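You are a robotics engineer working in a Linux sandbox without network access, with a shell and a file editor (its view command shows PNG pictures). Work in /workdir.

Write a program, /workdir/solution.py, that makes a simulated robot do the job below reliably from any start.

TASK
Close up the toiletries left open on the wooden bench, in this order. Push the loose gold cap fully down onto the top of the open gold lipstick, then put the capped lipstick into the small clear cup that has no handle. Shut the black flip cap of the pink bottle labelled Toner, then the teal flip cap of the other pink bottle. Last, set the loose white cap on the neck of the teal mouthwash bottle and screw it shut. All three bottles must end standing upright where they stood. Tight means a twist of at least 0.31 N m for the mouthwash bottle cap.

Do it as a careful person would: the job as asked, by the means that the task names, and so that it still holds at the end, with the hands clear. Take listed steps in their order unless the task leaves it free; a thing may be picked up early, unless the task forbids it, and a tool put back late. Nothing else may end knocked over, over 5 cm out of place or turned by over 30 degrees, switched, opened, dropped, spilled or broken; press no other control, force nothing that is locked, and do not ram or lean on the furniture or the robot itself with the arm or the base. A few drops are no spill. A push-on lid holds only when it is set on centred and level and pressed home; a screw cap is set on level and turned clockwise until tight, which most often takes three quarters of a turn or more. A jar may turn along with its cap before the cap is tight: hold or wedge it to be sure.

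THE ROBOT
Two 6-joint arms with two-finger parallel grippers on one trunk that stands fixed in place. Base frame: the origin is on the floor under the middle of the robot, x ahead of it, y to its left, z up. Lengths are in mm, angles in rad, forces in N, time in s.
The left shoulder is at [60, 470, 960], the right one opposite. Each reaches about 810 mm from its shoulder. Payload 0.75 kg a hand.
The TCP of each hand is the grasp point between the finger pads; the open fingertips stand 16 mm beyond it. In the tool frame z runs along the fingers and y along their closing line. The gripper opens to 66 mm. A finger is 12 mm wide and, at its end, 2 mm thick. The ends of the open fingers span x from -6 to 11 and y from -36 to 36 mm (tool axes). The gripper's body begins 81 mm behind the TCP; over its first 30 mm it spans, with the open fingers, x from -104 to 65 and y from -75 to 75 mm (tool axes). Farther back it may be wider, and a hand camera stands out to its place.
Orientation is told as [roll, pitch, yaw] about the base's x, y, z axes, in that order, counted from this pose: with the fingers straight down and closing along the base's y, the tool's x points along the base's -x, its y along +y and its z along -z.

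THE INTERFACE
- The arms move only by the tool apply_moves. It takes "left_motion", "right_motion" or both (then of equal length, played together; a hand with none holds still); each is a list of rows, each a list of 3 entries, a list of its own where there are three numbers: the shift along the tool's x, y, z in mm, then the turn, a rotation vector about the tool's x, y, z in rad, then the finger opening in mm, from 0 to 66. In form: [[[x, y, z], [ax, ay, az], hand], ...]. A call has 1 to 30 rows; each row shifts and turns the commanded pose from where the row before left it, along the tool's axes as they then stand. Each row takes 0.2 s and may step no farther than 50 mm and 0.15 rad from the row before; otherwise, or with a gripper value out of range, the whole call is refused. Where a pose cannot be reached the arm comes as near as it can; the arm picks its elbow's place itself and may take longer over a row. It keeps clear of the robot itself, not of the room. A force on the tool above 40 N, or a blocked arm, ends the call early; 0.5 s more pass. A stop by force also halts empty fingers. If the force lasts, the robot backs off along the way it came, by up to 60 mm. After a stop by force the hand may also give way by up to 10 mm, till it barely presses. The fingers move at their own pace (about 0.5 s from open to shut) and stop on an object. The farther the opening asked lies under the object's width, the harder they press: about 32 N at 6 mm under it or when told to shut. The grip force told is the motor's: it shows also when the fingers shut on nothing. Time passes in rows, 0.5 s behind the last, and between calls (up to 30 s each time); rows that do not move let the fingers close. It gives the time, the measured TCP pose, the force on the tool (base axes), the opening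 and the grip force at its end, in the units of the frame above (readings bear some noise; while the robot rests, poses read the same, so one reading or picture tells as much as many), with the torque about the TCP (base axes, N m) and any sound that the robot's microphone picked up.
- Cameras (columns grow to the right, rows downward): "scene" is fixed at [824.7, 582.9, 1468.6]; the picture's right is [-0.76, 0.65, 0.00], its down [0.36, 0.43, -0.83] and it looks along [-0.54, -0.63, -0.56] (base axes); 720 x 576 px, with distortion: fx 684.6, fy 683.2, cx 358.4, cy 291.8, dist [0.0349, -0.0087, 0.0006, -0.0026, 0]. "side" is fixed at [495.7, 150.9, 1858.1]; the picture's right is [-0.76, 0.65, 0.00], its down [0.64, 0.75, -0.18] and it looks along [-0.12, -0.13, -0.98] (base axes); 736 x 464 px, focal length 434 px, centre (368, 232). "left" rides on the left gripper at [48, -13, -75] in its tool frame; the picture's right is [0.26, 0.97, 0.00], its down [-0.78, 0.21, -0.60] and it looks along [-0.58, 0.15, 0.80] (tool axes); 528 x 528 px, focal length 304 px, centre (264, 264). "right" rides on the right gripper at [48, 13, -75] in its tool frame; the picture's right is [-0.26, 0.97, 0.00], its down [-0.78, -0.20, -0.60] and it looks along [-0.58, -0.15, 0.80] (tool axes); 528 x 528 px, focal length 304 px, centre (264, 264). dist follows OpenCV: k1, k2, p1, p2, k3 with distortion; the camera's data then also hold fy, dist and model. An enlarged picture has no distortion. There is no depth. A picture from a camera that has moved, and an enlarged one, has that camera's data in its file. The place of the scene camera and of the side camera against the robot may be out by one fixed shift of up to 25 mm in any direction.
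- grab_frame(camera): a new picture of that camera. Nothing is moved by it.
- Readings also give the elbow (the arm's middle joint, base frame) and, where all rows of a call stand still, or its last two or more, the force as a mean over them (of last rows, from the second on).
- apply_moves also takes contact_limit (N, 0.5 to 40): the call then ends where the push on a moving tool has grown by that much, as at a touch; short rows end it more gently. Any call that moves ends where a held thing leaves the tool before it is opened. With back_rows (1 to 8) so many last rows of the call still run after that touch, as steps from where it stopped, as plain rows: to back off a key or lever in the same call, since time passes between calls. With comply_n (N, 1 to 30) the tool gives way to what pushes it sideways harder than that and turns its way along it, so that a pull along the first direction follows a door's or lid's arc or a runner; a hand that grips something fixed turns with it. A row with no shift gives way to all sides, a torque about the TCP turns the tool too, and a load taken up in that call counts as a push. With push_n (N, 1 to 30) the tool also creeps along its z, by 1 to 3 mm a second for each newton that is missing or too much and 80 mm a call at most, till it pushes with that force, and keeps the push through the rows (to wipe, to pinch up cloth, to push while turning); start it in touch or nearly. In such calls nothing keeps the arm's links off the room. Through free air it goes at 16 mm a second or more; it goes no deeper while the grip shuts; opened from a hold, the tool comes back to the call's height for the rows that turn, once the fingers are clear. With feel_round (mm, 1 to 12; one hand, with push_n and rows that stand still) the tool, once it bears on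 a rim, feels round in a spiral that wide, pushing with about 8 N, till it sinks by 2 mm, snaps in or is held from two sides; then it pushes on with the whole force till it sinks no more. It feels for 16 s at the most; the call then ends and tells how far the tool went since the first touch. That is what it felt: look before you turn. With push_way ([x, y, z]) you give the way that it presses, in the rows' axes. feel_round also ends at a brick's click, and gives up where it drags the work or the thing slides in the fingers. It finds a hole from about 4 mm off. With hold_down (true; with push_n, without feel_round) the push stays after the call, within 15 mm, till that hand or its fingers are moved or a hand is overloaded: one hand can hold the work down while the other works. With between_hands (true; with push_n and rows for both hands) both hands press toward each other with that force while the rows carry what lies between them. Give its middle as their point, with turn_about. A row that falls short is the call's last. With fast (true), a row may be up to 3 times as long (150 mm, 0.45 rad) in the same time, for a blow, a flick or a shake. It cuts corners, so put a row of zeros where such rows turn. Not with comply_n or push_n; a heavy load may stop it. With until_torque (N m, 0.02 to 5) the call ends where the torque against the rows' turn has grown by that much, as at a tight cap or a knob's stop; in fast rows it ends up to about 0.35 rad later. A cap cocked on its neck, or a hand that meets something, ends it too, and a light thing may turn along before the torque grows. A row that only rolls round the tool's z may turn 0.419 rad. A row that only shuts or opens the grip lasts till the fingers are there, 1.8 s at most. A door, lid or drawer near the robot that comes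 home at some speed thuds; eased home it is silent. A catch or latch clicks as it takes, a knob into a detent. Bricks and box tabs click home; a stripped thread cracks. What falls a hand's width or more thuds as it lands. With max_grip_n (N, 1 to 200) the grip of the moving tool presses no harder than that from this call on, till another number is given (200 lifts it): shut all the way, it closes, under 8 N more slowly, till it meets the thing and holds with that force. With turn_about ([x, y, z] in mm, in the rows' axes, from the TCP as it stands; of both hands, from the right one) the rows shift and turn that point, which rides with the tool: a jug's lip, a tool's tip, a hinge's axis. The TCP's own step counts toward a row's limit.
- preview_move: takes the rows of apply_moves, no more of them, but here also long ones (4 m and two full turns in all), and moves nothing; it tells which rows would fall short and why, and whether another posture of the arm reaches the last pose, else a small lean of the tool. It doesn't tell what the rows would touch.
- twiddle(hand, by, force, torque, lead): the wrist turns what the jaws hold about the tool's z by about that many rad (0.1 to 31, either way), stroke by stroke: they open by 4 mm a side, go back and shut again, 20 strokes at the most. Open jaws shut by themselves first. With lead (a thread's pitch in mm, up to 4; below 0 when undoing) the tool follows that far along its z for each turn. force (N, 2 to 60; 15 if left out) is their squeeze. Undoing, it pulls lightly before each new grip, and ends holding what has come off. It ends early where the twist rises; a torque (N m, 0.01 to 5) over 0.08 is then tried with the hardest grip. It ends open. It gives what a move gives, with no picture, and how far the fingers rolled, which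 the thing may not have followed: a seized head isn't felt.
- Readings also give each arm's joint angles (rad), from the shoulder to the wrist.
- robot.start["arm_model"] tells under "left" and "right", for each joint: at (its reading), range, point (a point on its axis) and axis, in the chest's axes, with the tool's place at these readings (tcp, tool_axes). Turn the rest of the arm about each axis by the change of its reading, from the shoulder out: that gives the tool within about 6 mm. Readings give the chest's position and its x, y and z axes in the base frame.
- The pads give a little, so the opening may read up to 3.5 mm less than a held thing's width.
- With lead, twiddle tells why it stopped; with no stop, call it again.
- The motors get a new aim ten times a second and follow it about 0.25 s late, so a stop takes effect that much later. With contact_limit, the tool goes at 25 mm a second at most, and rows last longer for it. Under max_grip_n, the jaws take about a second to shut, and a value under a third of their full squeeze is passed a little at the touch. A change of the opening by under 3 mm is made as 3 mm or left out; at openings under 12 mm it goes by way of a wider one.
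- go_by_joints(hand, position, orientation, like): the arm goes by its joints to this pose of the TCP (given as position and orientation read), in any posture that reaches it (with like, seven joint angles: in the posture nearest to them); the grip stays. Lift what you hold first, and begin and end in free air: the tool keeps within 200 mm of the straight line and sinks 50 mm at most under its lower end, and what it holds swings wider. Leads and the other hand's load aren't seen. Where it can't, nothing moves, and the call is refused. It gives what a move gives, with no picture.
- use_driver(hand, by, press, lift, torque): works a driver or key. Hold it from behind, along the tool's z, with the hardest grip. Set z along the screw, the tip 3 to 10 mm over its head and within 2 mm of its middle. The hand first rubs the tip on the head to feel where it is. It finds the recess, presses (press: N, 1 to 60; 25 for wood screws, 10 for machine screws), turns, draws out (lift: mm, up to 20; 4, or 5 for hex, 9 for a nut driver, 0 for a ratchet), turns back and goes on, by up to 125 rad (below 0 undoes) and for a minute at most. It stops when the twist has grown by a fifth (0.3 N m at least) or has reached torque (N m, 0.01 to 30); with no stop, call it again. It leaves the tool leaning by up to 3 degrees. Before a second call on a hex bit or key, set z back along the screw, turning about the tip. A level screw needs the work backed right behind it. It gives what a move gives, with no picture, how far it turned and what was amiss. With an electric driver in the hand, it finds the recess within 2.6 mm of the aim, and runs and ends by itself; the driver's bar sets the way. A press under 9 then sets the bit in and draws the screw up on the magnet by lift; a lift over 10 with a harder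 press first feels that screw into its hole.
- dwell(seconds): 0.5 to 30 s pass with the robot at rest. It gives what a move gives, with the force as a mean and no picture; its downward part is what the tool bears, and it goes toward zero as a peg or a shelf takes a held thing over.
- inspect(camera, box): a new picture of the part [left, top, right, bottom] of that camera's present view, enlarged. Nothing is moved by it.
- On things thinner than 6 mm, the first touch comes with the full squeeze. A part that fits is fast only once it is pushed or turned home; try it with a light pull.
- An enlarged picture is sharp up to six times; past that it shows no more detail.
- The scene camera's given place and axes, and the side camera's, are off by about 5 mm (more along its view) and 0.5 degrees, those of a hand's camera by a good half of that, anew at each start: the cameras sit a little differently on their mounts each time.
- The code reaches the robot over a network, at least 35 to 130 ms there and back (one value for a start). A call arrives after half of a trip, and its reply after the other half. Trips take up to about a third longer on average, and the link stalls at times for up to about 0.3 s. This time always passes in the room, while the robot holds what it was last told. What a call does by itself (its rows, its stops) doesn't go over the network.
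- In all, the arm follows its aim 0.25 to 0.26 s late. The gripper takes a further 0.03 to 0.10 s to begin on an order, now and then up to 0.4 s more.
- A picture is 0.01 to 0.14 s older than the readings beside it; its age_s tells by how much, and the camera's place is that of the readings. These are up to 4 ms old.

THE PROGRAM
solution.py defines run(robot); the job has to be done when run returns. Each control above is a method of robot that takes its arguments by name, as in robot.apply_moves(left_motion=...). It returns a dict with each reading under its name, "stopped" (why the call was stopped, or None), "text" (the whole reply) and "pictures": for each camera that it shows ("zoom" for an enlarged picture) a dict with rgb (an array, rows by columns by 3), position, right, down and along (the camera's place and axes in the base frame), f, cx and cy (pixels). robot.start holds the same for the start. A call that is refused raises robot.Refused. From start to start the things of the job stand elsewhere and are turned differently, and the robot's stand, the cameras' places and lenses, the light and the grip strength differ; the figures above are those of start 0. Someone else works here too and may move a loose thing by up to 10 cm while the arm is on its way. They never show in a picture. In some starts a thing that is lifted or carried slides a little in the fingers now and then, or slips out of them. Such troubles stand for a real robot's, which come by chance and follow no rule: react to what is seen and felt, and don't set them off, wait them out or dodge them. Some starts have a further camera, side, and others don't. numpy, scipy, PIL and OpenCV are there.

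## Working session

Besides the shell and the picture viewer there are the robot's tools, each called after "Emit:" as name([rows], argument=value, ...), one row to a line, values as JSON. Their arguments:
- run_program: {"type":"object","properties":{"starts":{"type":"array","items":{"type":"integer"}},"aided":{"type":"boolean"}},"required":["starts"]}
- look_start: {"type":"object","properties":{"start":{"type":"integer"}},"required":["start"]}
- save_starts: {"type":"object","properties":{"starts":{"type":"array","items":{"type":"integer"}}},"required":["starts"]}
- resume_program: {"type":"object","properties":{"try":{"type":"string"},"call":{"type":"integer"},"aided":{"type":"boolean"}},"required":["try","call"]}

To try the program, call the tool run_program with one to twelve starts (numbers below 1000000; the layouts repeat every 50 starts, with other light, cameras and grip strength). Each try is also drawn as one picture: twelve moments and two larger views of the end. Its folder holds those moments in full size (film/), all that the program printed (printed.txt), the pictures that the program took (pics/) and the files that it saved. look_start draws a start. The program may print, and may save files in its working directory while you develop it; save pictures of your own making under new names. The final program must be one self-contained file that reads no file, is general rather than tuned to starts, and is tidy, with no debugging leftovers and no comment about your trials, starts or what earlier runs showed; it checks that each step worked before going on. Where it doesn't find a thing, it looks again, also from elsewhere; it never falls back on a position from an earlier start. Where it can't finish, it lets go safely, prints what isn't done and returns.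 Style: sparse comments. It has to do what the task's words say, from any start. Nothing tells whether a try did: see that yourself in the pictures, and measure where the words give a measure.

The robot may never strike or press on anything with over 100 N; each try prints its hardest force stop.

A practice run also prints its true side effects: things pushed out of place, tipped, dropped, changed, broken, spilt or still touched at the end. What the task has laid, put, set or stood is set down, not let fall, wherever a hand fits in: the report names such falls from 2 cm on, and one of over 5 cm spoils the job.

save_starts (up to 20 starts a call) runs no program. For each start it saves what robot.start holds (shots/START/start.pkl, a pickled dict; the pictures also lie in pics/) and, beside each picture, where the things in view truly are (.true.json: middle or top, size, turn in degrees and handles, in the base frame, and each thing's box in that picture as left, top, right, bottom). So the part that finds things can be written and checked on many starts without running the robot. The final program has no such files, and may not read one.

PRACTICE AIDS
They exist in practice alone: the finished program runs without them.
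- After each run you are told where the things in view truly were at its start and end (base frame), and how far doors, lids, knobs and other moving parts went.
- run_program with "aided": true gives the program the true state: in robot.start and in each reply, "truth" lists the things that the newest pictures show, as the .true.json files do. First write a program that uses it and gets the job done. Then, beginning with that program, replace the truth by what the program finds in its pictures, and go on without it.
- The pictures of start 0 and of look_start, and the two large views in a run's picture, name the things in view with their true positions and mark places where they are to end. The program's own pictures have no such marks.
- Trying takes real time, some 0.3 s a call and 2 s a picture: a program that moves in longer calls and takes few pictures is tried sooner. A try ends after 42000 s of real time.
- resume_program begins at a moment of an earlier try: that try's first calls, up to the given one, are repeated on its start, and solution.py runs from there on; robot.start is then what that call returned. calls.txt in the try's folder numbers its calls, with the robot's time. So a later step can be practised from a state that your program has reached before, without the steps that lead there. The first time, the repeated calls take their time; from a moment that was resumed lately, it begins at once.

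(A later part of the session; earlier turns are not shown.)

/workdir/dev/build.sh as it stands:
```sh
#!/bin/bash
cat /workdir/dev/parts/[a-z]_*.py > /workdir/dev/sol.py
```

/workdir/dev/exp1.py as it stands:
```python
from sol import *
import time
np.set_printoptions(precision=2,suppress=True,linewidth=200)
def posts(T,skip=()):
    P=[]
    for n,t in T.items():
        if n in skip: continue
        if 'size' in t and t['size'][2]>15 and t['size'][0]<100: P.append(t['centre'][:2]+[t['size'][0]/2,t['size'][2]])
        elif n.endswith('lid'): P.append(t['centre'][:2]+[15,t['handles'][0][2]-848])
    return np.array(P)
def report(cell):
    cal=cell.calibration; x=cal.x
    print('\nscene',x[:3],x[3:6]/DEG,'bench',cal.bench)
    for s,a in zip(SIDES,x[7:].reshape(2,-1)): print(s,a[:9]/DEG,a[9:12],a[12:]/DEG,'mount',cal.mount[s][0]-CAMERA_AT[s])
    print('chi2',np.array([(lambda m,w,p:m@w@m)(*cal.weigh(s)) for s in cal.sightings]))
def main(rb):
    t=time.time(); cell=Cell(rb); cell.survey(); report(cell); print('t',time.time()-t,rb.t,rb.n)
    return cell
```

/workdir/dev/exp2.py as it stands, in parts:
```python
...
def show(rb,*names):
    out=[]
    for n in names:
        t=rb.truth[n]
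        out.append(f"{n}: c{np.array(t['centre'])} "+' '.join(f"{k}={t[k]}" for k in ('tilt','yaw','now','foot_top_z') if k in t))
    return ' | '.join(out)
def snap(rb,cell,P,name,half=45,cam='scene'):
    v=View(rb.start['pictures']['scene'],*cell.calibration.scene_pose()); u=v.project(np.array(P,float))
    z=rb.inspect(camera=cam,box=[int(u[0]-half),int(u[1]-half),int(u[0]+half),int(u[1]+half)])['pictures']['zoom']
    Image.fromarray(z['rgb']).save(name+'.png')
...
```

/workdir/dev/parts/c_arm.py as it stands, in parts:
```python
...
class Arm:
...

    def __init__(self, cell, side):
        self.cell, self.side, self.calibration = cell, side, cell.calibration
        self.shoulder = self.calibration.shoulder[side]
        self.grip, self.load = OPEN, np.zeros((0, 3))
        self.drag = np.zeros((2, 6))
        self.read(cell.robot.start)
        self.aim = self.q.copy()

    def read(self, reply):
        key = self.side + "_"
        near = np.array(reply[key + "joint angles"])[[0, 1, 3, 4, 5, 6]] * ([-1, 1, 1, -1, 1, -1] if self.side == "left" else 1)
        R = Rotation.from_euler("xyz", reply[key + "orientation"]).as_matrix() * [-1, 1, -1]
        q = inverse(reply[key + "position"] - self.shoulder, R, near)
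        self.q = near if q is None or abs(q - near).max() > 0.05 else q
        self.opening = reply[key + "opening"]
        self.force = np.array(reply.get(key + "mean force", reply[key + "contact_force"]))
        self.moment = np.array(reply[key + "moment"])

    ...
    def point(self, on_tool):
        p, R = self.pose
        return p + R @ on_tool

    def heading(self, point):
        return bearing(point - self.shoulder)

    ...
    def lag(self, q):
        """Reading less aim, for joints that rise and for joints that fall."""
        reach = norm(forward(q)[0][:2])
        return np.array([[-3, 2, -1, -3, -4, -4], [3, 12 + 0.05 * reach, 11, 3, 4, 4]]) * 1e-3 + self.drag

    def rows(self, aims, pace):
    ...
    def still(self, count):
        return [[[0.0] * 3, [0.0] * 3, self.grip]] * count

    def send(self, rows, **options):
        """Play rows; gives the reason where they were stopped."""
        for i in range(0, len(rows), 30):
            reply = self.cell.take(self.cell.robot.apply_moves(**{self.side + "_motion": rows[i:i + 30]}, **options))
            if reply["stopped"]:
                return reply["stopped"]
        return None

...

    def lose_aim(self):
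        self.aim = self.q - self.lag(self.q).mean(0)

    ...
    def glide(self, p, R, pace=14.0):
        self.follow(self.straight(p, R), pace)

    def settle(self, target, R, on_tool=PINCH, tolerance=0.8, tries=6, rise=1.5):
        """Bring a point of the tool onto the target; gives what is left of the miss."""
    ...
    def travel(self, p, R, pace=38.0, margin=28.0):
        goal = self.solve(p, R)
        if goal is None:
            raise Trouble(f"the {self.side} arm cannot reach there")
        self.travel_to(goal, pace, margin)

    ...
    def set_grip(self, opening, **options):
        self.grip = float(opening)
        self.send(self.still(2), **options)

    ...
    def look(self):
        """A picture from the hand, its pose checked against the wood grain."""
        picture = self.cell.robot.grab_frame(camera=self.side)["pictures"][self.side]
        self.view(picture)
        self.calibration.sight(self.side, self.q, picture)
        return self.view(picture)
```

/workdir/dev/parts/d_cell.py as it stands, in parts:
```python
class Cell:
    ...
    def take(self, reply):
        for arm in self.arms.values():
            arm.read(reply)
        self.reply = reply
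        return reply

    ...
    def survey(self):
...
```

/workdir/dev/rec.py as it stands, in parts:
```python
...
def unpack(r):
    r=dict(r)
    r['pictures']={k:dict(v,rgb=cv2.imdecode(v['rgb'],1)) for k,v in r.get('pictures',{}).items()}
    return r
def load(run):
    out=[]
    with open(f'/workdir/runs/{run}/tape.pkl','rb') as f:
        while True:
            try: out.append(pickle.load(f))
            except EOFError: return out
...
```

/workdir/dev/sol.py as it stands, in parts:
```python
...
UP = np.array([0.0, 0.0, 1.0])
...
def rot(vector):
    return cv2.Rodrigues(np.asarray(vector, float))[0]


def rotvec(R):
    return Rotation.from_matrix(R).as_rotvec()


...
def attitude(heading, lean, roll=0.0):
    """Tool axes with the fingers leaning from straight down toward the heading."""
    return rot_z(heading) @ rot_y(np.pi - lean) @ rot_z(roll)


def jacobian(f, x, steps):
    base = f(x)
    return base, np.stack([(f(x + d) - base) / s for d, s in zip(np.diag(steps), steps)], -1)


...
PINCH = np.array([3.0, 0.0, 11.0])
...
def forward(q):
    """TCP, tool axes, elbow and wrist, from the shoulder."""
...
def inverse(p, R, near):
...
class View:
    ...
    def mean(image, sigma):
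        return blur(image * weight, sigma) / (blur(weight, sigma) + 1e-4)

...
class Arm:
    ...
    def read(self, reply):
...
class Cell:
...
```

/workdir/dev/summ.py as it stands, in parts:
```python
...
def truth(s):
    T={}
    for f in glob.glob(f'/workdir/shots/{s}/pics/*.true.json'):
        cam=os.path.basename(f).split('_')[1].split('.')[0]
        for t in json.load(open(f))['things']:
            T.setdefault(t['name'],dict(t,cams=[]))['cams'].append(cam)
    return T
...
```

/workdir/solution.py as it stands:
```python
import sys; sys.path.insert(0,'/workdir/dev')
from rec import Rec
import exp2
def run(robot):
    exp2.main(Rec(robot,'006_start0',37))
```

Emit:
resume_program(try="006_start0", call=37, aided=true)

```text
start 0: the program ran to its end; ended at 120 s after 29 calls; force stops 0; side effects: none; picture: runs/007_start0/film.png
truly, at the start (base frame, mm): lipstick middle [403.0, 67.0, 884.0], turned -78.0 degrees; rinsing cup middle [539.0, 305.0, 898.0], turned -80.0 degrees; toner bottle lid middle [563.0, 30.0, 1009.0], turned to 100.0 degrees (shut 0.0, open 150.0); cleanser bottle lid middle [496.0, -200.0, 1016.0], turned to 100.0 degrees (shut 0.0, open 150.0); mouthwash bottle middle [332.0, -113.0, 934.0], turned -174.0 degrees; mouthwash bottle cap middle [380.0, -190.0, 858.0], turned 90.0 degrees; lipstick cap middle [420.0, 220.0, 873.0], turned 90.0 degrees; cleanser bottle middle [520.0, -200.0, 924.0], turned 90.0 degrees; toner bottle middle [540.0, 30.0, 921.0], turned -90.0 degrees; bath thermometer power button middle [585.0, 172.0, 865.0], slid to -0.0 (shut 0.0, open 2.0); bath thermometer middle [585.0, 90.0, 857.0], turned -90.0 degrees; nail buffer middle [610.0, -110.0, 861.0], turned 82.0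 degrees
truly, at the end (base frame, mm): lipstick middle [403.0, 67.0, 884.0], turned -78.0 degrees; rinsing cup middle [539.0, 305.0, 898.0], turned -80.0 degrees; toner bottle lid middle [563.0, 30.0, 1009.0], turned to 100.0 degrees (shut 0.0, open 150.0); cleanser bottle lid middle [521.0, -200.0, 1002.0], turned to -0.0 degrees (shut 0.0, open 150.0); mouthwash bottle middle [332.0, -113.0, 934.0], turned -174.0 degrees; cleanser bottle middle [520.0, -200.0, 924.0], turned 90.0 degrees; nail buffer middle [610.0, -110.0, 861.0], turned 82.0 degrees; blusher brush middle [600.0, -340.0, 863.0], turned 95.0 degrees; mouthwash bottle cap middle [380.0, -190.0, 858.0], turned 90.0 degrees; foundation brush middle [660.0, -340.0, 860.0], turned 95.0 degrees; comb middle [690.0, -130.0, 852.0], turned 93.0 degrees; toner bottle middle [540.0, 30.0, 921.0], turned -90.0 degrees; steriliser box start button middle [785.0, -190.0, 892.0], slid to -0.0 (shut 0.0, open 2.0); brush washer power button middle [786.0, -365.0, 890.0], slid to -0.0 (shut 0.0, open 2.0); steriliser box lid middle [854.0, -150.0, 917.0], turned to -0.0 degrees (shut 0.0, open 105.0); steriliser box middle [840.0, -150.0, 880.0], turned -90.0 degrees
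truly, parts that move: toner bottle lid turns from 0 (shut) to 150 (open) degrees: 100 at the start, 100 to 100 on the way, 100 at the end; cleanser bottle lid turns from 0 (shut) to 150 (open) degrees: 100 at the start, -0 to 100 on the way, -0 at the end; bath thermometer power button slides from 0 (shut) to 2 (open) mm: -0 at the start, -0 to -0 on the way, -0 at the end; wax heater dial turns from 0 (shut) to 140 (open) degrees: 0 at the start, 0 to 0 on the way, 0 at the end; label printer print button slides from 0 (shut) to 2 (open) mm: -0 at the start, -0 to -0 on the way, -0 at the end; steriliser box start button slides from 0 (shut) to 2 (open) mm: -0 at the start, -0 to -0 on the way, -0 at the end; brush washer power button slides from 0 (shut) to 2 (open) mm: -0 at the start, -0 to -0 on the way, -0 at the end; steriliser box lid turns from 0 (shut) to 105 (open) degrees: -0 at the start, -0 to -0 on the way, -0 at the end
ilt=0 yaw=90.0 foot_top_z=[850.0, 999.0] | cleanser bottle lid: c[ 518. -200. 1009.] now=22.9
24 11 [25.56 -1.11  9.46] [-13.9  -7.1  -5.9] cleanser bottle: c[ 520. -200.  925.] tilt=0 yaw=90.0 foot_top_z=[850.0, 999.0] | cleanser bottle lid: c[ 520. -200. 1004.] now=6.0
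3 [29.12  0.13  6.65] [5.77 3.51 9.53] cleanser bottle: c[ 521. -200.  925.] tilt=1 yaw=90.0 foot_top_z=[850.0, 1000.0] | cleanser bottle lid: c[ 522. -199. 1002.] now=-0.0 
 t_mean force: [5.77, 3.51, 9.53]
right_moment: [-0.06, 0.03, -0.01]
right_opening: 0.0
right_grip_force: 24.8
right_joint angles: [0.504, 0.431, 0.0, 1.121, 0.047, 1.267, -0.045]
right_elbow: [217.0, -383.1, 1208.1]
right joints allow a turn about the tool's z of: [2.967, -2.967]
chest position: [-0.1, -0.0, 960.0]
chest axes: [[1.0, 0.0, 0.0002], [0.0, 1.0, 0.0], [-0.0002, 0.0, 1.0]]
heard: click {'heard': 'click'}
lag [ -4.21  -5.2   19.09  12.57 -31.97  -6.68]
6 [29.85  0.57  6.64] [11.7   6.34 14.32] cleanser bottle: c[ 521. -199.  925.] tilt=1 yaw=90.0 foot_top_z=[850.0, 1000.0] | cleanser bottle lid: c[ 523. -199. 1003.] now=-0.0 
  {}
lag [ -4.36  -4.2   18.14  13.1  -34.96  -8.04]
10 [29.99  0.62  6.64] [15.95  8.82 18.37] cleanser bottle: c[ 521. -199.  925.] tilt=1 yaw=90.0 foot_top_z=[850.0, 1000.0] | cleanser bottle lid: c[ 523. -199. 1003.] now=-0.0 
  {}
lag [ -4.24  -7.01  23.5   12.6  -41.59  -6.14]
15 [29.99  0.62  6.67] [14.97  7.54 20.97] cleanser bottle: c[ 521. -199.  925.] tilt=1 yaw=90.0 foot_top_z=[850.0, 1000.0] | cleanser bottle lid: c[ 523. -199. 1003.] now=-0.0 
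  {}
lag [ -3.65 -22.64  52.53  11.01 -74.13  -5.36]
20 [31.53  1.46  6.77] [14.2   6.8  26.46] cleanser bottle: c[ 522. -199.  925.] tilt=2 yaw=90.0 foot_top_z=[850.0, 1000.0] | cleanser bottle lid: c[ 525. -198. 1003.] now=-0.0 
  {}
lag [  -4.2   -36.32   79.97   12.3  -113.84   -6.86]
[26.52 -1.55 15.26] [-20.11 -10.83  -8.47] cleanser bottle: c[ 520. -200.  924.] tilt=0 yaw=90.0 foot_top_z=[850.0, 999.0] | cleanser bottle lid: c[ 521. -200. 1002.] now=-0.0
dict_keys(['stopped', 'text', 'time_s', 'left_position', 'left_orientation', 'left_contact_force', 'left_mean force', 'left_moment', 'left_opening', 'left_grip_force', 'left_joint angles', 'left_elbow', 'right_position', 'right_orientation', 'right_contact_force', 'right_mean force', 'right_moment', 'right_opening', 'right_grip_force', 'right_joint angles', 'right_elbow', "right joints allow a turn about the tool's z of", 'chest position', 'chest axes', 'truth', 'pictures'])
```

```bash
cd /workdir/runs/007_start0; cat printed.txt | cut -c1-260 | head -20; cat ../../dev/tile.py; python ../../dev/tile.py 5 300 a0.png a1.png a2.png a3.png a4.png a5.png a6.png a7.png a8.png b0.png; ls pics
```

```text
True True True True True True True True True True True True {'name': 'cleanser bottle lid', 'centre': [496.0, -200.0, 1016.0], 'handles': [[492.0, -200.0, 1035.0]], 'moves': 'turns', 'axis': [0.0, -1.0, 0.0], 'pivot': [502.0, -200.0, 999.0], 'now': 100.0, 'shu
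miss [-0.55 -0.37 -1.22]
-12 27 [-11.01  -2.24  25.69] [-17.6  -9.4  -7.2] cleanser bottle: c[ 520. -200.  925.] tilt=0 yaw=90.0 foot_top_z=[850.0, 999.0] | cleanser bottle lid: c[ 501. -200. 1017.] now=85.0
-7 27 [-6.   -0.19 27.48] [-16.1  -9.4  -7.9] cleanser bottle: c[ 520. -200.  925.] tilt=0 yaw=90.0 foot_top_z=[850.0, 999.0] | cleanser bottle lid: c[ 504. -200. 1018.] now=75.9
-2 27 [-0.07 -0.92 26.87] [-17.6 -10.5  -9.3] cleanser bottle: c[ 520. -200.  925.] tilt=0 yaw=90.0 foot_top_z=[850.0, 999.0] | cleanser bottle lid: c[ 507. -200. 1017.] now=64.4
5 26 [ 5.37 -1.51 25.47] [-18.4 -10.7  -9.7] cleanser bottle: c[ 520. -200.  925.] tilt=0 yaw=90.0 foot_top_z=[850.0, 999.0] | cleanser bottle lid: c[ 510. -200. 1016.] now=54.0
12 24 [11.26  2.49 24.12] [-16.7  -9.6  -5.6] cleanser bottle: c[ 520. -200.  925.] tilt=0 yaw=90.0 foot_top_z=[850.0, 999.0] | cleanser bottle lid: c[ 513. -200. 1014.] now=44.5
18 20 [18.03 -1.26 20.26] [-12.7  -6.2  -2.9] cleanser bottle: c[ 520. -200.  925.] tilt=0 yaw=90.0 foot_top_z=[850.0, 999.0] | cleanser bottle lid: c[ 516. -200. 1011.] now=31.9
22 15 [23.06 -0.14 16.37] [-10.8  -5.6  -2. ] cleanser bottle: c[ 520. -200.  925.] tilt=0 yaw=90.0 foot_top_z=[850.0, 999.0] | cleanser bottle lid: c[ 518. -200. 1009.] now=22.9
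24 11 [25.56 -1.11  9.46] [-13.9  -7.1  -5.9] cleanser bottle: c[ 520. -200.  925.] tilt=0 yaw=90.0 foot_top_z=[850.0, 999.0] | cleanser bottle lid: c[ 520. -200. 1004.] now=6.0
3 [29.12  0.13  6.65] [5.77 3.51 9.53] cleanser bottle: c[ 521. -200.  925.] tilt=1 yaw=90.0 foot_top_z=[850.0, 1000.0] | cleanser bottle lid: c[ 522. -199. 1002.] now=-0.0 
 t_mean force: [5.77, 3.51, 9.53]
right_moment: [-0.06, 0.03, -0.01]
right_opening: 0.0
right_grip_force: 24.8
right_joint angles: [0.504, 0.431, 0.0, 1.121, 0.047, 1.267, -0.045]
right_elbow: [217.0, -383.1, 1208.1]
right joints allow a turn about the tool's z of: [2.967, -2.967]
chest position: [-0.1, -0.0, 960.0]
chest axes: [[1.0, 0.0, 0.0002], [0.0, 1.0, 0.0], [-0.0002, 0.0, 1.0]]
import sys,cv2,numpy as np,os
# usage: tile.py ncols height files...
n=int(sys.argv[1]); H=int(sys.argv[2]); ims=[]
for f in sys.argv[3:]:
    im=cv2.imread(f); im=cv2.resize(im,(int(im.shape[1]*H/im.shape[0]),H),interpolation=cv2.INTER_AREA)
    cv2.putText(im,os.path.basename(f)[:-4],(4,16),0,0.55,(0,255,255),1); ims.append(im)
W=max(i.shape[1] for i in ims)
ims=[np.pad(i,((0,0),(0,W-i.shape[1]),(0,0))) for i in ims]
while len(ims)%n: ims.append(ims[0]*0)
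cv2.imwrite('/tmp/m.png',np.vstack([np.hstack(ims[i:i+n]) for i in range(0,len(ims),n)]))
051_right.json
051_right.png
054_right.json
054_right.png
055_zoom.json
055_zoom.png
057_zoom.json
057_zoom.png
059_zoom.json
059_zoom.png
062_zoom.json
062_zoom.png
064_zoom.json
064_zoom.png
066_zoom.json
066_zoom.png
068_zoom.json
068_zoom.png
071_zoom.json
071_zoom.png
073_zoom.json
073_zoom.png
080_zoom.json
080_zoom.png
```

View /tmp/m.png

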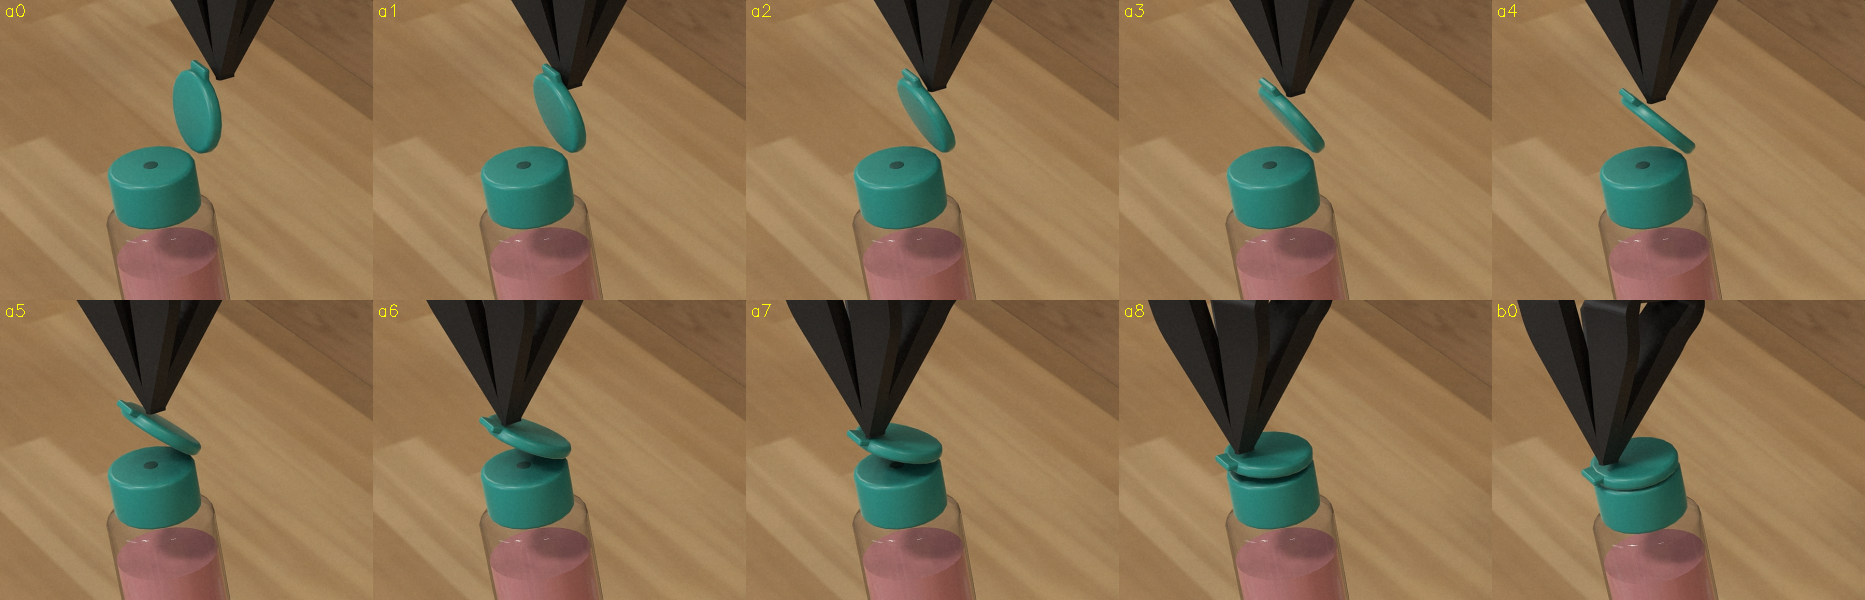

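```bash
cd /workdir/dev; cat > an3.py <<'E'
from sol import *
from rec import *
import sys
np.set_printoptions(precision=2,suppress=True,linewidth=220)
def J6(q):
    p0,R0=forward(q)[:2]
    return np.array([np.r_[(forward(q+d)[0]-p0)*1e-3,rotvec(forward(q+d)[1]@R0.T)]/1e-5 for d in np.eye(6)*1e-5]).T
def series(run,side):
    T=load(run); st=unpack(T[0][2])
    class R: start=st
    c=Cell(R); a=c.arms[side]; p,Rr=forward(a.q)[:2]; out=[]
    for i,(n,kw,r) in enumerate(T):
        if n!='apply_moves' or side+'_motion' not in kw: continue
        for s,t,g in kw[side+'_motion']: p=p+Rr@s; Rr=Rr@rot(t)
        a.read(r); aim=inverse(p,Rr,a.q)
        tau=J6(a.q).T@np.r_[a.force,a.moment]
        out.append((i,a.q.copy(),aim,tau,a.force,{k:v for k,v in kw.items() if 'motion' not in k and k!='push_way'},r['stopped']))
    return out
if __name__=='__main__':
    for i,q,aim,tau,F,kw,st in series(sys.argv[1],sys.argv[2]):
        print(i,'lag',(q-aim)*1e3 if aim is not None else None,'tau',tau,'F',F,kw,st or '')
E
python an3.py 007_start0 right
```

```text
2 lag [-24.76  10.84   1.43  21.39  -1.34 -17.58] tau [ 0.07 -0.49 -4.52  0.13 -2.26  0.01] F [10.4  0.2 10.9] {} 
25 lag [-15.05 -10.83  10.04  10.96  -4.13 -11.72] tau [-0.14  1.5   5.36 -0.13  2.45 -0.03] F [-11.5  -7.5 -12. ] {} 
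27 lag [-5.19 -9.39  6.34  6.67  0.9  -8.63] tau [ 0.14  2.49  6.45 -0.01  4.47 -0.02] F [-14.8 -15.8 -12.7] {} 
29 lag [-2.48 29.27 -8.15 10.12  1.24 -1.9 ] tau [ 1.24 -0.83 -5.73 -0.19 -4.31  0.02] F [16.7 13.3  9.1] {} 
31 lag [-3.49 -3.26 -0.87  1.21 12.41  3.17] tau [-0.6   2.3   6.26 -0.28  4.7   0.03] F [ -9.6 -17.4  -9.3] {} 
33 lag [-1.41 24.23  0.06  5.97 -0.44 -6.33] tau [ 0.4  -1.25 -6.62  0.04 -4.65 -0.08] F [16.7 16.7 10. ] {} 
35 lag [ -9.33  21.07   2.95  11.29   0.38 -10.39] tau [-1.1  -0.43 -5.23  0.62 -3.39 -0.01] F [16.8  3.1  8.3] {} 
37 lag [-24.7   12.63   0.41  25.88  -2.57 -25.31] tau [ 0.37 -0.25 -4.28  0.4  -2.91 -0.05] F [11.3  1.1  8.1] {} 
38 lag [-25.42   7.56   5.22  22.55  -2.4  -24.15] tau [-0.13  0.09 -1.91 -0.04 -1.41 -0.02] F [ 5.75 -0.76  3.47] {} 
39 lag [-4.56 -9.44 13.3   6.35 -4.62  0.03] tau [-0.43  2.57  6.69 -0.21  4.41  0.  ] F [-17.1 -12.2 -11.4] {} 
41 lag [ -4.53 -11.85   1.55   9.27  -2.9    0.65] tau [-0.52 -2.77 -2.72 -0.08 -0.72 -0.  ] F [3.3 0.8 6.7] {} 
44 lag [ -2.66 -11.77  15.62  13.3   -6.91  -0.75] tau [0.63 1.78 6.06 0.05 4.02 0.02] F [-17.6  -9.4  -7.2] {} 
46 lag [-4.59 -7.65  7.51 13.71 -1.4  -2.07] tau [ 0.23  2.2   5.94 -0.06  3.76  0.01] F [-16.1  -9.4  -7.9] {} 
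48 lag [-2.84 -6.95  8.25 13.54 -0.23  2.1 ] tau [ 0.08  2.79  6.72 -0.05  4.18  0.04] F [-17.6 -10.5  -9.3] {} 
50 lag [-2.27 -5.82  6.76 12.5   1.85 -1.48] tau [ 0.11  3.04  6.98 -0.05  4.38  0.06] F [-18.4 -10.7  -9.7] {} 
52 lag [ 0.15 -3.93  2.86  4.08  5.09 -3.77] tau [ 0.25  1.31  5.28 -0.14  3.94 -0.06] F [-16.7  -9.6  -5.6] {} 
54 lag [-2.17 -5.41  4.   14.3   9.55  1.89] tau [0.55 0.78 3.84 0.21 3.2  0.06] F [-12.7  -6.2  -2.9] {} 
56 lag [-0.93 -9.25  8.05 11.77  1.35 -1.75] tau [0.33 0.51 3.2  0.1  2.77 0.02] F [-10.8  -5.6  -2. ] {} 
58 lag [-2.91 -4.93  5.59 12.51 -0.76 -5.15] tau [ 0.4   1.91  4.73 -0.01  3.11 -0.  ] F [-13.9  -7.1  -5.9] {} 
60 lag [ -4.21  -5.2   19.09  12.57 -31.97  -6.68] tau [ 0.08 -4.68 -4.65  0.1  -1.83 -0.  ] F [5.77 3.51 9.53] {'push_n': 3} 
61 lag [ -4.36  -4.2   18.14  13.1  -34.96  -8.04] tau [-0.17 -6.56 -7.29  0.1  -3.07  0.01] F [11.7   6.34 14.32] {'push_n': 6} 
62 lag [ -4.24  -7.01  23.5   12.6  -41.59  -6.14] tau [-0.14 -8.44 -9.69  0.11 -4.27 -0.03] F [15.95  8.82 18.37] {'push_n': 10} 
63 lag [ -3.65 -22.64  52.53  11.01 -74.13  -5.36] tau [ -0.48  -9.92 -10.46   0.02  -4.19  -0.01] F [14.97  7.54 20.97] {'push_n': 15} 
64 lag [  -4.2   -36.32   79.97   12.3  -113.84   -6.86] tau [ -0.63 -13.01 -12.47  -0.02  -4.48  -0.02] F [14.2   6.8  26.46] {'push_n': 20} 
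66 lag [  -1.97  -30.1   160.58   12.19 -128.53   -9.16] tau [ 0.35  2.59  6.71 -0.03  4.55 -0.02] F [-20.11 -10.83  -8.47] {} 
```

```bash
cd /workdir/dev; python - <<'E'
s=open('parts/c_arm.py').read()
s=s.replace('''    def lose_aim(self):''','''    def anchor(self):
        """In free air, set the commanded pose to a known one where the arm is."""
        aim = self.q - self.lag(self.q).mean(0)
        p, R = forward(aim)[:2]
        self.cell.take(self.cell.robot.go_by_joints(
            hand=self.side, position=(p + self.shoulder).tolist(), like=self.joint_angles,
            orientation=Rotation.from_matrix(R * [-1, 1, -1]).as_euler("xyz").tolist()))
        self.aim = aim

    def give(self, on_tool, force):
        """How far the aim must lead the joints for this point of the tool to push with this force."""
        def place(q):
            p, R = forward(q)[:2]
            return p + R @ on_tool

        return force @ jacobian(place, self.q, np.full(6, 1e-5))[1] * 1e-3 / self.STIFFNESS

    def shift_aim(self, aim, pace=6.0, rest=2):
        stopped = self.send(self.rows([aim], pace) + self.still(rest))
        self.aim = aim
        return stopped

    def lose_aim(self):''')
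s=s.replace('''* 1e-3

    def __init__(self, cell, side):''','''* 1e-3
    STIFFNESS = np.array([43, 265, 227, 10.6, 37, 10.4])

    def __init__(self, cell, side):''')
s=s.replace('''        near = np.array(reply[key + "joint angles"])[[0, 1, 3, 4, 5, 6]]''','''        self.joint_angles = list(reply[key + "joint angles"])
        near = np.array(self.joint_angles)[[0, 1, 3, 4, 5, 6]]''')
open('parts/c_arm.py','w').write(s)
E
./build.sh
cat > exp3.py <<'E'
from exp2 import *
def C(rb,n): return np.array(rb.truth[n]['centre'])
def st(rb,arm,tag,*names): print(f'[{rb.n}]',tag,'pinch',arm.point(PINCH),'lag',((arm.q-arm.aim)*1e3).round(),'F',arm.force.round(),'op',arm.opening,arm.cell.reply.get('heard',''),show(rb,*names))
def main(rb):
    cell=Cell(rb); cell.survey(); print()
    arm=cell.arms['left']; N=('lipstick cap','lipstick')
    st(rb,arm,'before'); t=rb.t; arm.anchor(); st(rb,arm,f'anchored {rb.t-t}')
    cell.posts=posts(rb.truth)
    cap=C(rb,N[0]); lip=C(rb,N[1]); R=attitude(arm.heading(cap),0)
    arm.set_grip(45)
    g=cap*[1,1,0]+UP*(850+32)
    arm.travel(g+70*UP-R@PINCH,R); arm.look(); st(rb,arm,'over',*N)
    arm.glide(g+25*UP-R@PINCH,R); print(arm.settle(g+25*UP,R)); arm.look(); st(rb,arm,'near',*N)
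    arm.glide(g-R@PINCH,R,6); print(arm.settle(g,R)); arm.look(); st(rb,arm,'at',*N)
    arm.set_grip(0); arm.look(); st(rb,arm,'shut',*N); print(cell.reply['left_grip_force'])
    arm.glide(g+80*UP-R@PINCH,R); arm.look(); st(rb,arm,'lifted',*N)
    p,Rn=arm.pose; print('cap in tool',Rn.T@(C(rb,N[0])-p),rb.truth[N[0]])
    R=attitude(arm.heading(lip),0); g=lip*[1,1,0]+UP*(850+68+32+12)
    cell.posts=posts(rb.truth,N)
    arm.travel(g+15*UP-R@PINCH,R); arm.glide(g-R@PINCH,R,6); print(arm.settle(g,R)); arm.look(); snap(rb,cell,lip+30*UP,'c0'); st(rb,arm,'above',*N)
    for i,d in enumerate((12,22,32,42,50,55)):
        arm.glide(g-d*UP-R@PINCH,R,3); arm.settle(g-d*UP,R,tries=1,rise=3); arm.look(); snap(rb,cell,lip+30*UP,f'c{i+1}'); st(rb,arm,f'down {d}',*N)
    a0=arm.aim.copy()
    for F in (4,8,12,16,20,25):
        arm.shift_aim(a0+arm.give(PINCH,-UP*F)); snap(rb,cell,lip+30*UP,f'f{F}'); st(rb,arm,f'F {F}',*N)
    arm.shift_aim(a0); st(rb,arm,'relaxed',*N)
    arm.glide(g-R@PINCH,R,6); arm.look(); snap(rb,cell,lip+30*UP,'g'); st(rb,arm,'up',*N)
E
sed -i 's/exp2/exp3/g' ../solution.py
```

```text
(no output)
```

Emit:
resume_program(try="006_start0", call=37, aided=true)

```text
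start 0: the program ran to its end; ended at 160 s after 56 calls; force stops 0; side effects: coral lipstick/cap is still touched; picture: runs/008_start0/film.png
truly, at the start (base frame, mm): lipstick middle [403.0, 67.0, 884.0], turned -78.0 degrees; rinsing cup middle [539.0, 305.0, 898.0], turned -80.0 degrees; toner bottle lid middle [563.0, 30.0, 1009.0], turned to 100.0 degrees (shut 0.0, open 150.0); cleanser bottle lid middle [496.0, -200.0, 1016.0], turned to 100.0 degrees (shut 0.0, open 150.0); mouthwash bottle middle [332.0, -113.0, 934.0], turned -174.0 degrees; mouthwash bottle cap middle [380.0, -190.0, 858.0], turned 90.0 degrees; lipstick cap middle [420.0, 220.0, 873.0], turned 90.0 degrees; cleanser bottle middle [520.0, -200.0, 924.0], turned 90.0 degrees; toner bottle middle [540.0, 30.0, 921.0], turned -90.0 degrees; bath thermometer power button middle [585.0, 172.0, 865.0], slid to -0.0 (shut 0.0, open 2.0); bath thermometer middle [585.0, 90.0, 857.0], turned -90.0 degrees; nail buffer middle [610.0, -110.0, 861.0], turned 82.0 degrees
truly, at the end (base frame, mm): lipstick middle [406.0, 68.0, 949.0], turned -78.0 degrees; rinsing cup middle [539.0, 305.0, 898.0], turned -80.0 degrees; toner bottle lid middle [563.0, 30.0, 1009.0], turned to 100.0 degrees (shut 0.0, open 150.0); cleanser bottle lid middle [496.0, -200.0, 1016.0], turned to 100.0 degrees (shut 0.0, open 150.0); mouthwash bottle middle [332.0, -113.0, 934.0], turned -174.0 degrees; lipstick cap middle [406.0, 69.0, 966.0], turned 79.0 degrees; toner bottle middle [540.0, 30.0, 921.0], turned -90.0 degrees; bath thermometer middle [585.0, 90.0, 857.0], turned -90.0 degrees; bath thermometer power button middle [585.0, 172.0, 865.0], slid to -0.0 (shut 0.0, open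 2.0); mouthwash bottle cap middle [380.0, -190.0, 858.0], turned 90.0 degrees; nail buffer middle [610.0, -110.0, 861.0], turned 82.0 degrees; cleanser bottle middle [520.0, -200.0, 924.0], turned 90.0 degrees; wax pot middle [640.0, 305.0, 890.0], turned -180.0 degrees; comb middle [690.0, -130.0, 852.0], turned 93.0 degrees; label printer print button middle [817.0, 45.0, 918.0], slid to -0.0 (shut 0.0, open 2.0); wax heater dial middle [759.0, 270.0, 886.0], turned to 0.0 degrees (shut 0.0, open 140.0)
truly, parts that move: toner bottle lid turns from 0 (shut) to 150 (open) degrees: 100 at the start, 100 to 100 on the way, 100 at the end; cleanser bottle lid turns from 0 (shut) to 150 (open) degrees: 100 at the start, 100 to 100 on the way, 100 at the end; bath thermometer power button slides from 0 (shut) to 2 (open) mm: -0 at the start, -0 to -0 on the way, -0 at the end; wax heater dial turns from 0 (shut) to 140 (open) degrees: 0 at the start, 0 to 0 on the way, 0 at the end; label printer print button slides from 0 (shut) to 2 (open) mm: -0 at the start, -0 to -0 on the way, -0 at the end
 foot_top_z=[850.0, 919.0]
[73] down 50 pinch [402.22  67.61 911.6 ] lag [  3.  50. -12.   1.   5.   2.] F [ 17. -19.   2.] op 19.8  lipstick cap: c[403.  69. 905.] tilt=5 yaw=77.0 foot_top_z=[881.0, 930.0] | lipstick: c[402.  71. 884.] tilt=2 yaw=-79.0 foot_top_z=[850.0, 919.0]
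[77] down 55 pinch [402.61  66.98 907.91] lag [ -4.   3. -21.   2.   8.   1.] F [ 7. -9. 12.] op 19.8 snap lipstick cap: c[404.  69. 902.] tilt=5 yaw=77.0 foot_top_z=[878.0, 926.0] | lipstick: c[402.  70. 884.] tilt=3 yaw=-79.0 foot_top_z=[850.0, 919.0]
[79] F 4 pinch [400.95  68.5  907.42] lag [ -3. -12. -11.  -3.   2.   2.] F [ 6. -9. 17.] op 19.8  lipstick cap: c[403.  70. 901.] tilt=3 yaw=77.0 foot_top_z=[878.0, 925.0] | lipstick: c[402.  70. 884.] tilt=2 yaw=-79.0 foot_top_z=[850.0, 919.0]
[81] F 8 pinch [400.87  68.79 907.32] lag [ -3. -23. -10.  -5.  -2.   2.] F [  7. -10.  22.] op 19.5  lipstick cap: c[402.  70. 901.] tilt=3 yaw=77.0 foot_top_z=[878.0, 925.0] | lipstick: c[402.  71. 884.] tilt=1 yaw=-79.0 foot_top_z=[850.0, 918.0]
[83] F 12 pinch [400.56  69.13 907.13] lag [ -3. -30. -17.  -7.   2.   4.] F [-1. -1. 22.] op 19.5  lipstick cap: c[402.  70. 901.] tilt=2 yaw=77.0 foot_top_z=[878.0, 925.0] | lipstick: c[401.  71. 884.] tilt=0 yaw=-79.0 foot_top_z=[850.0, 918.0]
[85] F 16 pinch [400.36  69.36 906.85] lag [ -4. -37. -23.  -7.   5.   0.] F [-1. -1. 24.] op 19.5  lipstick cap: c[402.  70. 901.] tilt=2 yaw=78.0 foot_top_z=[878.0, 925.0] | lipstick: c[401.  71. 884.] tilt=0 yaw=-79.0 foot_top_z=[850.0, 918.0]
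[87] F 20 pinch [399.76  69.8  904.47] lag [ -5. -44. -22.  -6.   2.  -1.] F [ 6. -9. 30.] op 19.8  lipstick cap: c[402.  71. 901.] tilt=0 yaw=78.0 foot_top_z=[878.0, 924.0] | lipstick: c[401.  71. 884.] tilt=0 yaw=-79.0 foot_top_z=[850.0, 918.0]
[89] F 25 pinch [399.59  70.5  899.01] lag [ -4. -43. -28.  -8.   2.   4.] F [-4.  3. 25.] op 19.5  lipstick cap: c[401.  71. 901.] tilt=0 yaw=78.0 foot_top_z=[878.0, 924.0] | lipstick: c[401.  71. 884.] tilt=0 yaw=-78.0 foot_top_z=[850.0, 918.0]
[90] relaxed pinch [399.5  70.8 899.1] lag [-2.  8. -0. -1.  5. -0.] F [-10.  10.   1.] op 19.5  lipstick cap: c[402.  72. 901.] tilt=0 yaw=79.0 foot_top_z=[878.0, 924.0] | lipstick: c[402.  72. 884.] tilt=0 yaw=-78.0 foot_top_z=[850.0, 918.0]
[93] up pinch [403.59  67.97 963.34] lag [-1. 58. -6.  2. 11.  1.] F [-3.  3. -9.] op 19.5  lipstick cap: c[406.  69. 966.] tilt=1 yaw=79.0 foot_top_z=[943.0, 990.0] | lipstick: c[406.  68. 949.] tilt=1 yaw=-78.0 foot_top_z=[915.0, 983.0]
```

```bash
cd /workdir/runs; d=$(ls -d 0* | tail -1); cd $d; sed 's/foot_top_z=//g; s/lipstick/l/g' printed.txt | cut -c1-260; python ../../dev/tile.py 7 270 c?.png f4.png f8.png f12.png f16.png f20.png f25.png g.png; ls pics | grep left.png
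```

```text
True True True True True True True True True True True True 
[37] before pinch [ 305.46  474.51 1130.47] lag [ 25.   2.   7. -23.  -3.  24.] F [3. 1. 1.] op 65.9  
[38] anchored 18.599999999999994 pinch [ 305.18  474.41 1130.77] lag [-0. 11.  6.  0. -1. -0.] F [ 1.  0. -2.] op 65.9  
[41] over pinch [418.7  220.24 950.12] lag [ 3.  4. 15.  1.  3. -1.] F [-15.  10.  -3.] op 45.1  l cap: c[420. 220. 873.] tilt=0 yaw=90.0 [850.0, 896.0] | l: c[403.  67. 884.] tilt=0 yaw=-78.0 [850.0, 918.0]
[0.27 0.7  0.26]
[43] near pinch [419.97 218.97 906.59] lag [ 2.  5. -4.  1.  6. -1.] F [ 4. -2.  6.] op 45.1  l cap: c[420. 220. 873.] tilt=0 yaw=90.0 [850.0, 896.0] | l: c[403.  67. 884.] tilt=0 yaw=-78.0 [850.0, 918.0]
[ 0.65 -0.42  1.36]
[45] at pinch [419.36 220.15 880.45] lag [-2.  2.  3.  2. -1.  1.] F [ 4. -3.  7.] op 45.1  l cap: c[420. 220. 873.] tilt=0 yaw=90.0 [850.0, 896.0] | l: c[403.  67. 884.] tilt=0 yaw=-78.0 [850.0, 918.0]
[47] shut pinch [419.16 220.19 879.89] lag [-2.  3.  3.  2. -1.  1.] F [ 3. -1.  7.] op 19.8  l cap: c[421. 221. 873.] tilt=0 yaw=91.0 [850.0, 896.0] | l: c[403.  67. 884.] tilt=0 yaw=-78.0 [850.0, 918.0]
31.7
[49] lifted pinch [420.85 220.   959.65] lag [ -3.  39.  17.   5. -10.  -2.] F [-3.  1. -9.] op 19.8  l cap: c[422. 221. 953.] tilt=0 yaw=91.0 [930.0, 976.0] | l: c[403.  67. 884.] tilt=0 yaw=-78.0 [850.0, 918.0]
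cap in tool [ 2.61  1.46 17.65] {'name': 'l cap', 'centre': [422.0, 221.0, 953.0], 'size': [21.0, 21.0, 46.0], 'yaw': 91.0, 'tilt': 0, 'foot_top_z': [930.0, 976.0]}
[-0.26 -0.09  0.01]
[55] above pinch [403.7   66.67 962.14] lag [ -3.  56. -11.   3.   7.  -2.] F [ 14. -15.   0.] op 19.8  l cap: c[405.  68. 956.] tilt=0 yaw=76.0 [933.0, 979.0] | l: c[403.  67. 884.] tilt=0 yaw=-78.0 [850.0, 918.0]
[59] down 12 pinch [404.51  66.54 947.44] lag [-2. 12.  5.  4.  7. -0.] F [-12.  14.  -4.] op 19.8  l cap: c[406.  67. 941.] tilt=0 yaw=76.0 [918.0, 964.0] | l: c[403.  67. 884.] tilt=0 yaw=-78.0 [850.0, 918.0]
[62] down 22 pinch [403.71  67.11 941.47] lag [ -2.  53. -11.   2.  10.  -1.] F [ 20. -23.   6.] op 19.8  l cap: c[405.  68. 935.] tilt=0 yaw=76.0 [912.0, 958.0] | l: c[403.  67. 884.] tilt=0 yaw=-78.0 [850.0, 918.0]
[65] down 32 pinch [403.1   67.34 929.65] lag [-3.  5. -9.  4.  9. -1.] F [-3.  3.  6.] op 19.8  l cap: c[405.  68. 923.] tilt=0 yaw=76.0 [900.0, 946.0] | l: c[403.  67. 884.] tilt=0 yaw=-78.0 [850.0, 918.0]
[69] down 42 pinch [401.99  68.1  909.43] lag [-3.  8. -6.  1.  5. -1.] F [ 4. -5.  7.] op 19.8  l cap: c[403.  70. 903.] tilt=6 yaw=77.0 [879.0, 927.0] | l: c[402.  71. 884.] tilt=2 yaw=-79.0 [850.0, 919.0]
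[73] down 50 pinch [402.22  67.61 911.6 ] lag [  3.  50. -12.   1.   5.   2.] F [ 17. -19.   2.] op 19.8  l cap: c[403.  69. 905.] tilt=5 yaw=77.0 [881.0, 930.0] | l: c[402.  71. 884.] tilt=2 yaw=-79.0 [850.0, 919.0]
[77] down 55 pinch [402.61  66.98 907.91] lag [ -4.   3. -21.   2.   8.   1.] F [ 7. -9. 12.] op 19.8 snap l cap: c[404.  69. 902.] tilt=5 yaw=77.0 [878.0, 926.0] | l: c[402.  70. 884.] tilt=3 yaw=-79.0 [850.0, 919.0]
[79] F 4 pinch [400.95  68.5  907.42] lag [ -3. -12. -11.  -3.   2.   2.] F [ 6. -9. 17.] op 19.8  l cap: c[403.  70. 901.] tilt=3 yaw=77.0 [878.0, 925.0] | l: c[402.  70. 884.] tilt=2 yaw=-79.0 [850.0, 919.0]
[81] F 8 pinch [400.87  68.79 907.32] lag [ -3. -23. -10.  -5.  -2.   2.] F [  7. -10.  22.] op 19.5  l cap: c[402.  70. 901.] tilt=3 yaw=77.0 [878.0, 925.0] | l: c[402.  71. 884.] tilt=1 yaw=-79.0 [850.0, 918.0]
[83] F 12 pinch [400.56  69.13 907.13] lag [ -3. -30. -17.  -7.   2.   4.] F [-1. -1. 22.] op 19.5  l cap: c[402.  70. 901.] tilt=2 yaw=77.0 [878.0, 925.0] | l: c[401.  71. 884.] tilt=0 yaw=-79.0 [850.0, 918.0]
[85] F 16 pinch [400.36  69.36 906.85] lag [ -4. -37. -23.  -7.   5.   0.] F [-1. -1. 24.] op 19.5  l cap: c[402.  70. 901.] tilt=2 yaw=78.0 [878.0, 925.0] | l: c[401.  71. 884.] tilt=0 yaw=-79.0 [850.0, 918.0]
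[87] F 20 pinch [399.76  69.8  904.47] lag [ -5. -44. -22.  -6.   2.  -1.] F [ 6. -9. 30.] op 19.8  l cap: c[402.  71. 901.] tilt=0 yaw=78.0 [878.0, 924.0] | l: c[401.  71. 884.] tilt=0 yaw=-79.0 [850.0, 918.0]
[89] F 25 pinch [399.59  70.5  899.01] lag [ -4. -43. -28.  -8.   2.   4.] F [-4.  3. 25.] op 19.5  l cap: c[401.  71. 901.] tilt=0 yaw=78.0 [878.0, 924.0] | l: c[401.  71. 884.] tilt=0 yaw=-78.0 [850.0, 918.0]
[90] relaxed pinch [399.5  70.8 899.1] lag [-2.  8. -0. -1.  5. -0.] F [-10.  10.   1.] op 19.5  l cap: c[402.  72. 901.] tilt=0 yaw=79.0 [878.0, 924.0] | l: c[402.  72. 884.] tilt=0 yaw=-78.0 [850.0, 918.0]
[93] up pinch [403.59  67.97 963.34] lag [-1. 58. -6.  2. 11.  1.] F [-3.  3. -9.] op 19.5  l cap: c[406.  69. 966.] tilt=1 yaw=79.0 [943.0, 990.0] | l: c[406.  68. 949.] tilt=1 yaw=-78.0 [915.0, 983.0]
053_left.png
056_left.png
058_left.png
061_left.png
063_left.png
069_left.png
074_left.png
077_left.png
081_left.png
085_left.png
090_left.png
094_left.png
113_left.png
```

View /tmp/m.png

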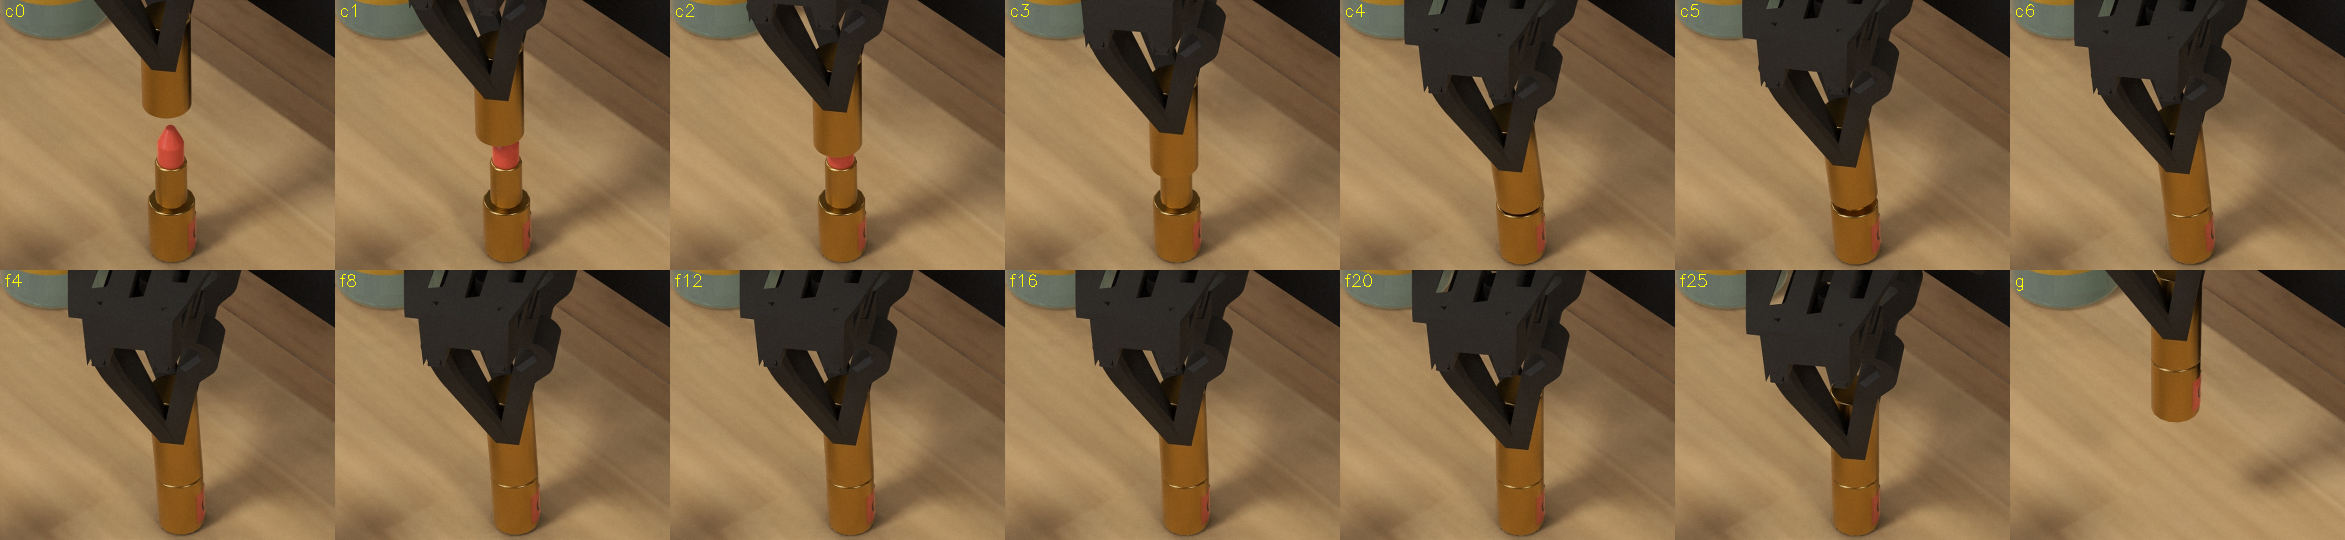

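```bash
cd /workdir/runs/008_start0/pics; python ../../../dev/tile.py 4 480 053_left.png 056_left.png 058_left.png 063_left.png 069_left.png 074_left.png 081_left.png 113_left.png; cp /tmp/m.png /tmp/m2.png
```

```text
(no output)
```

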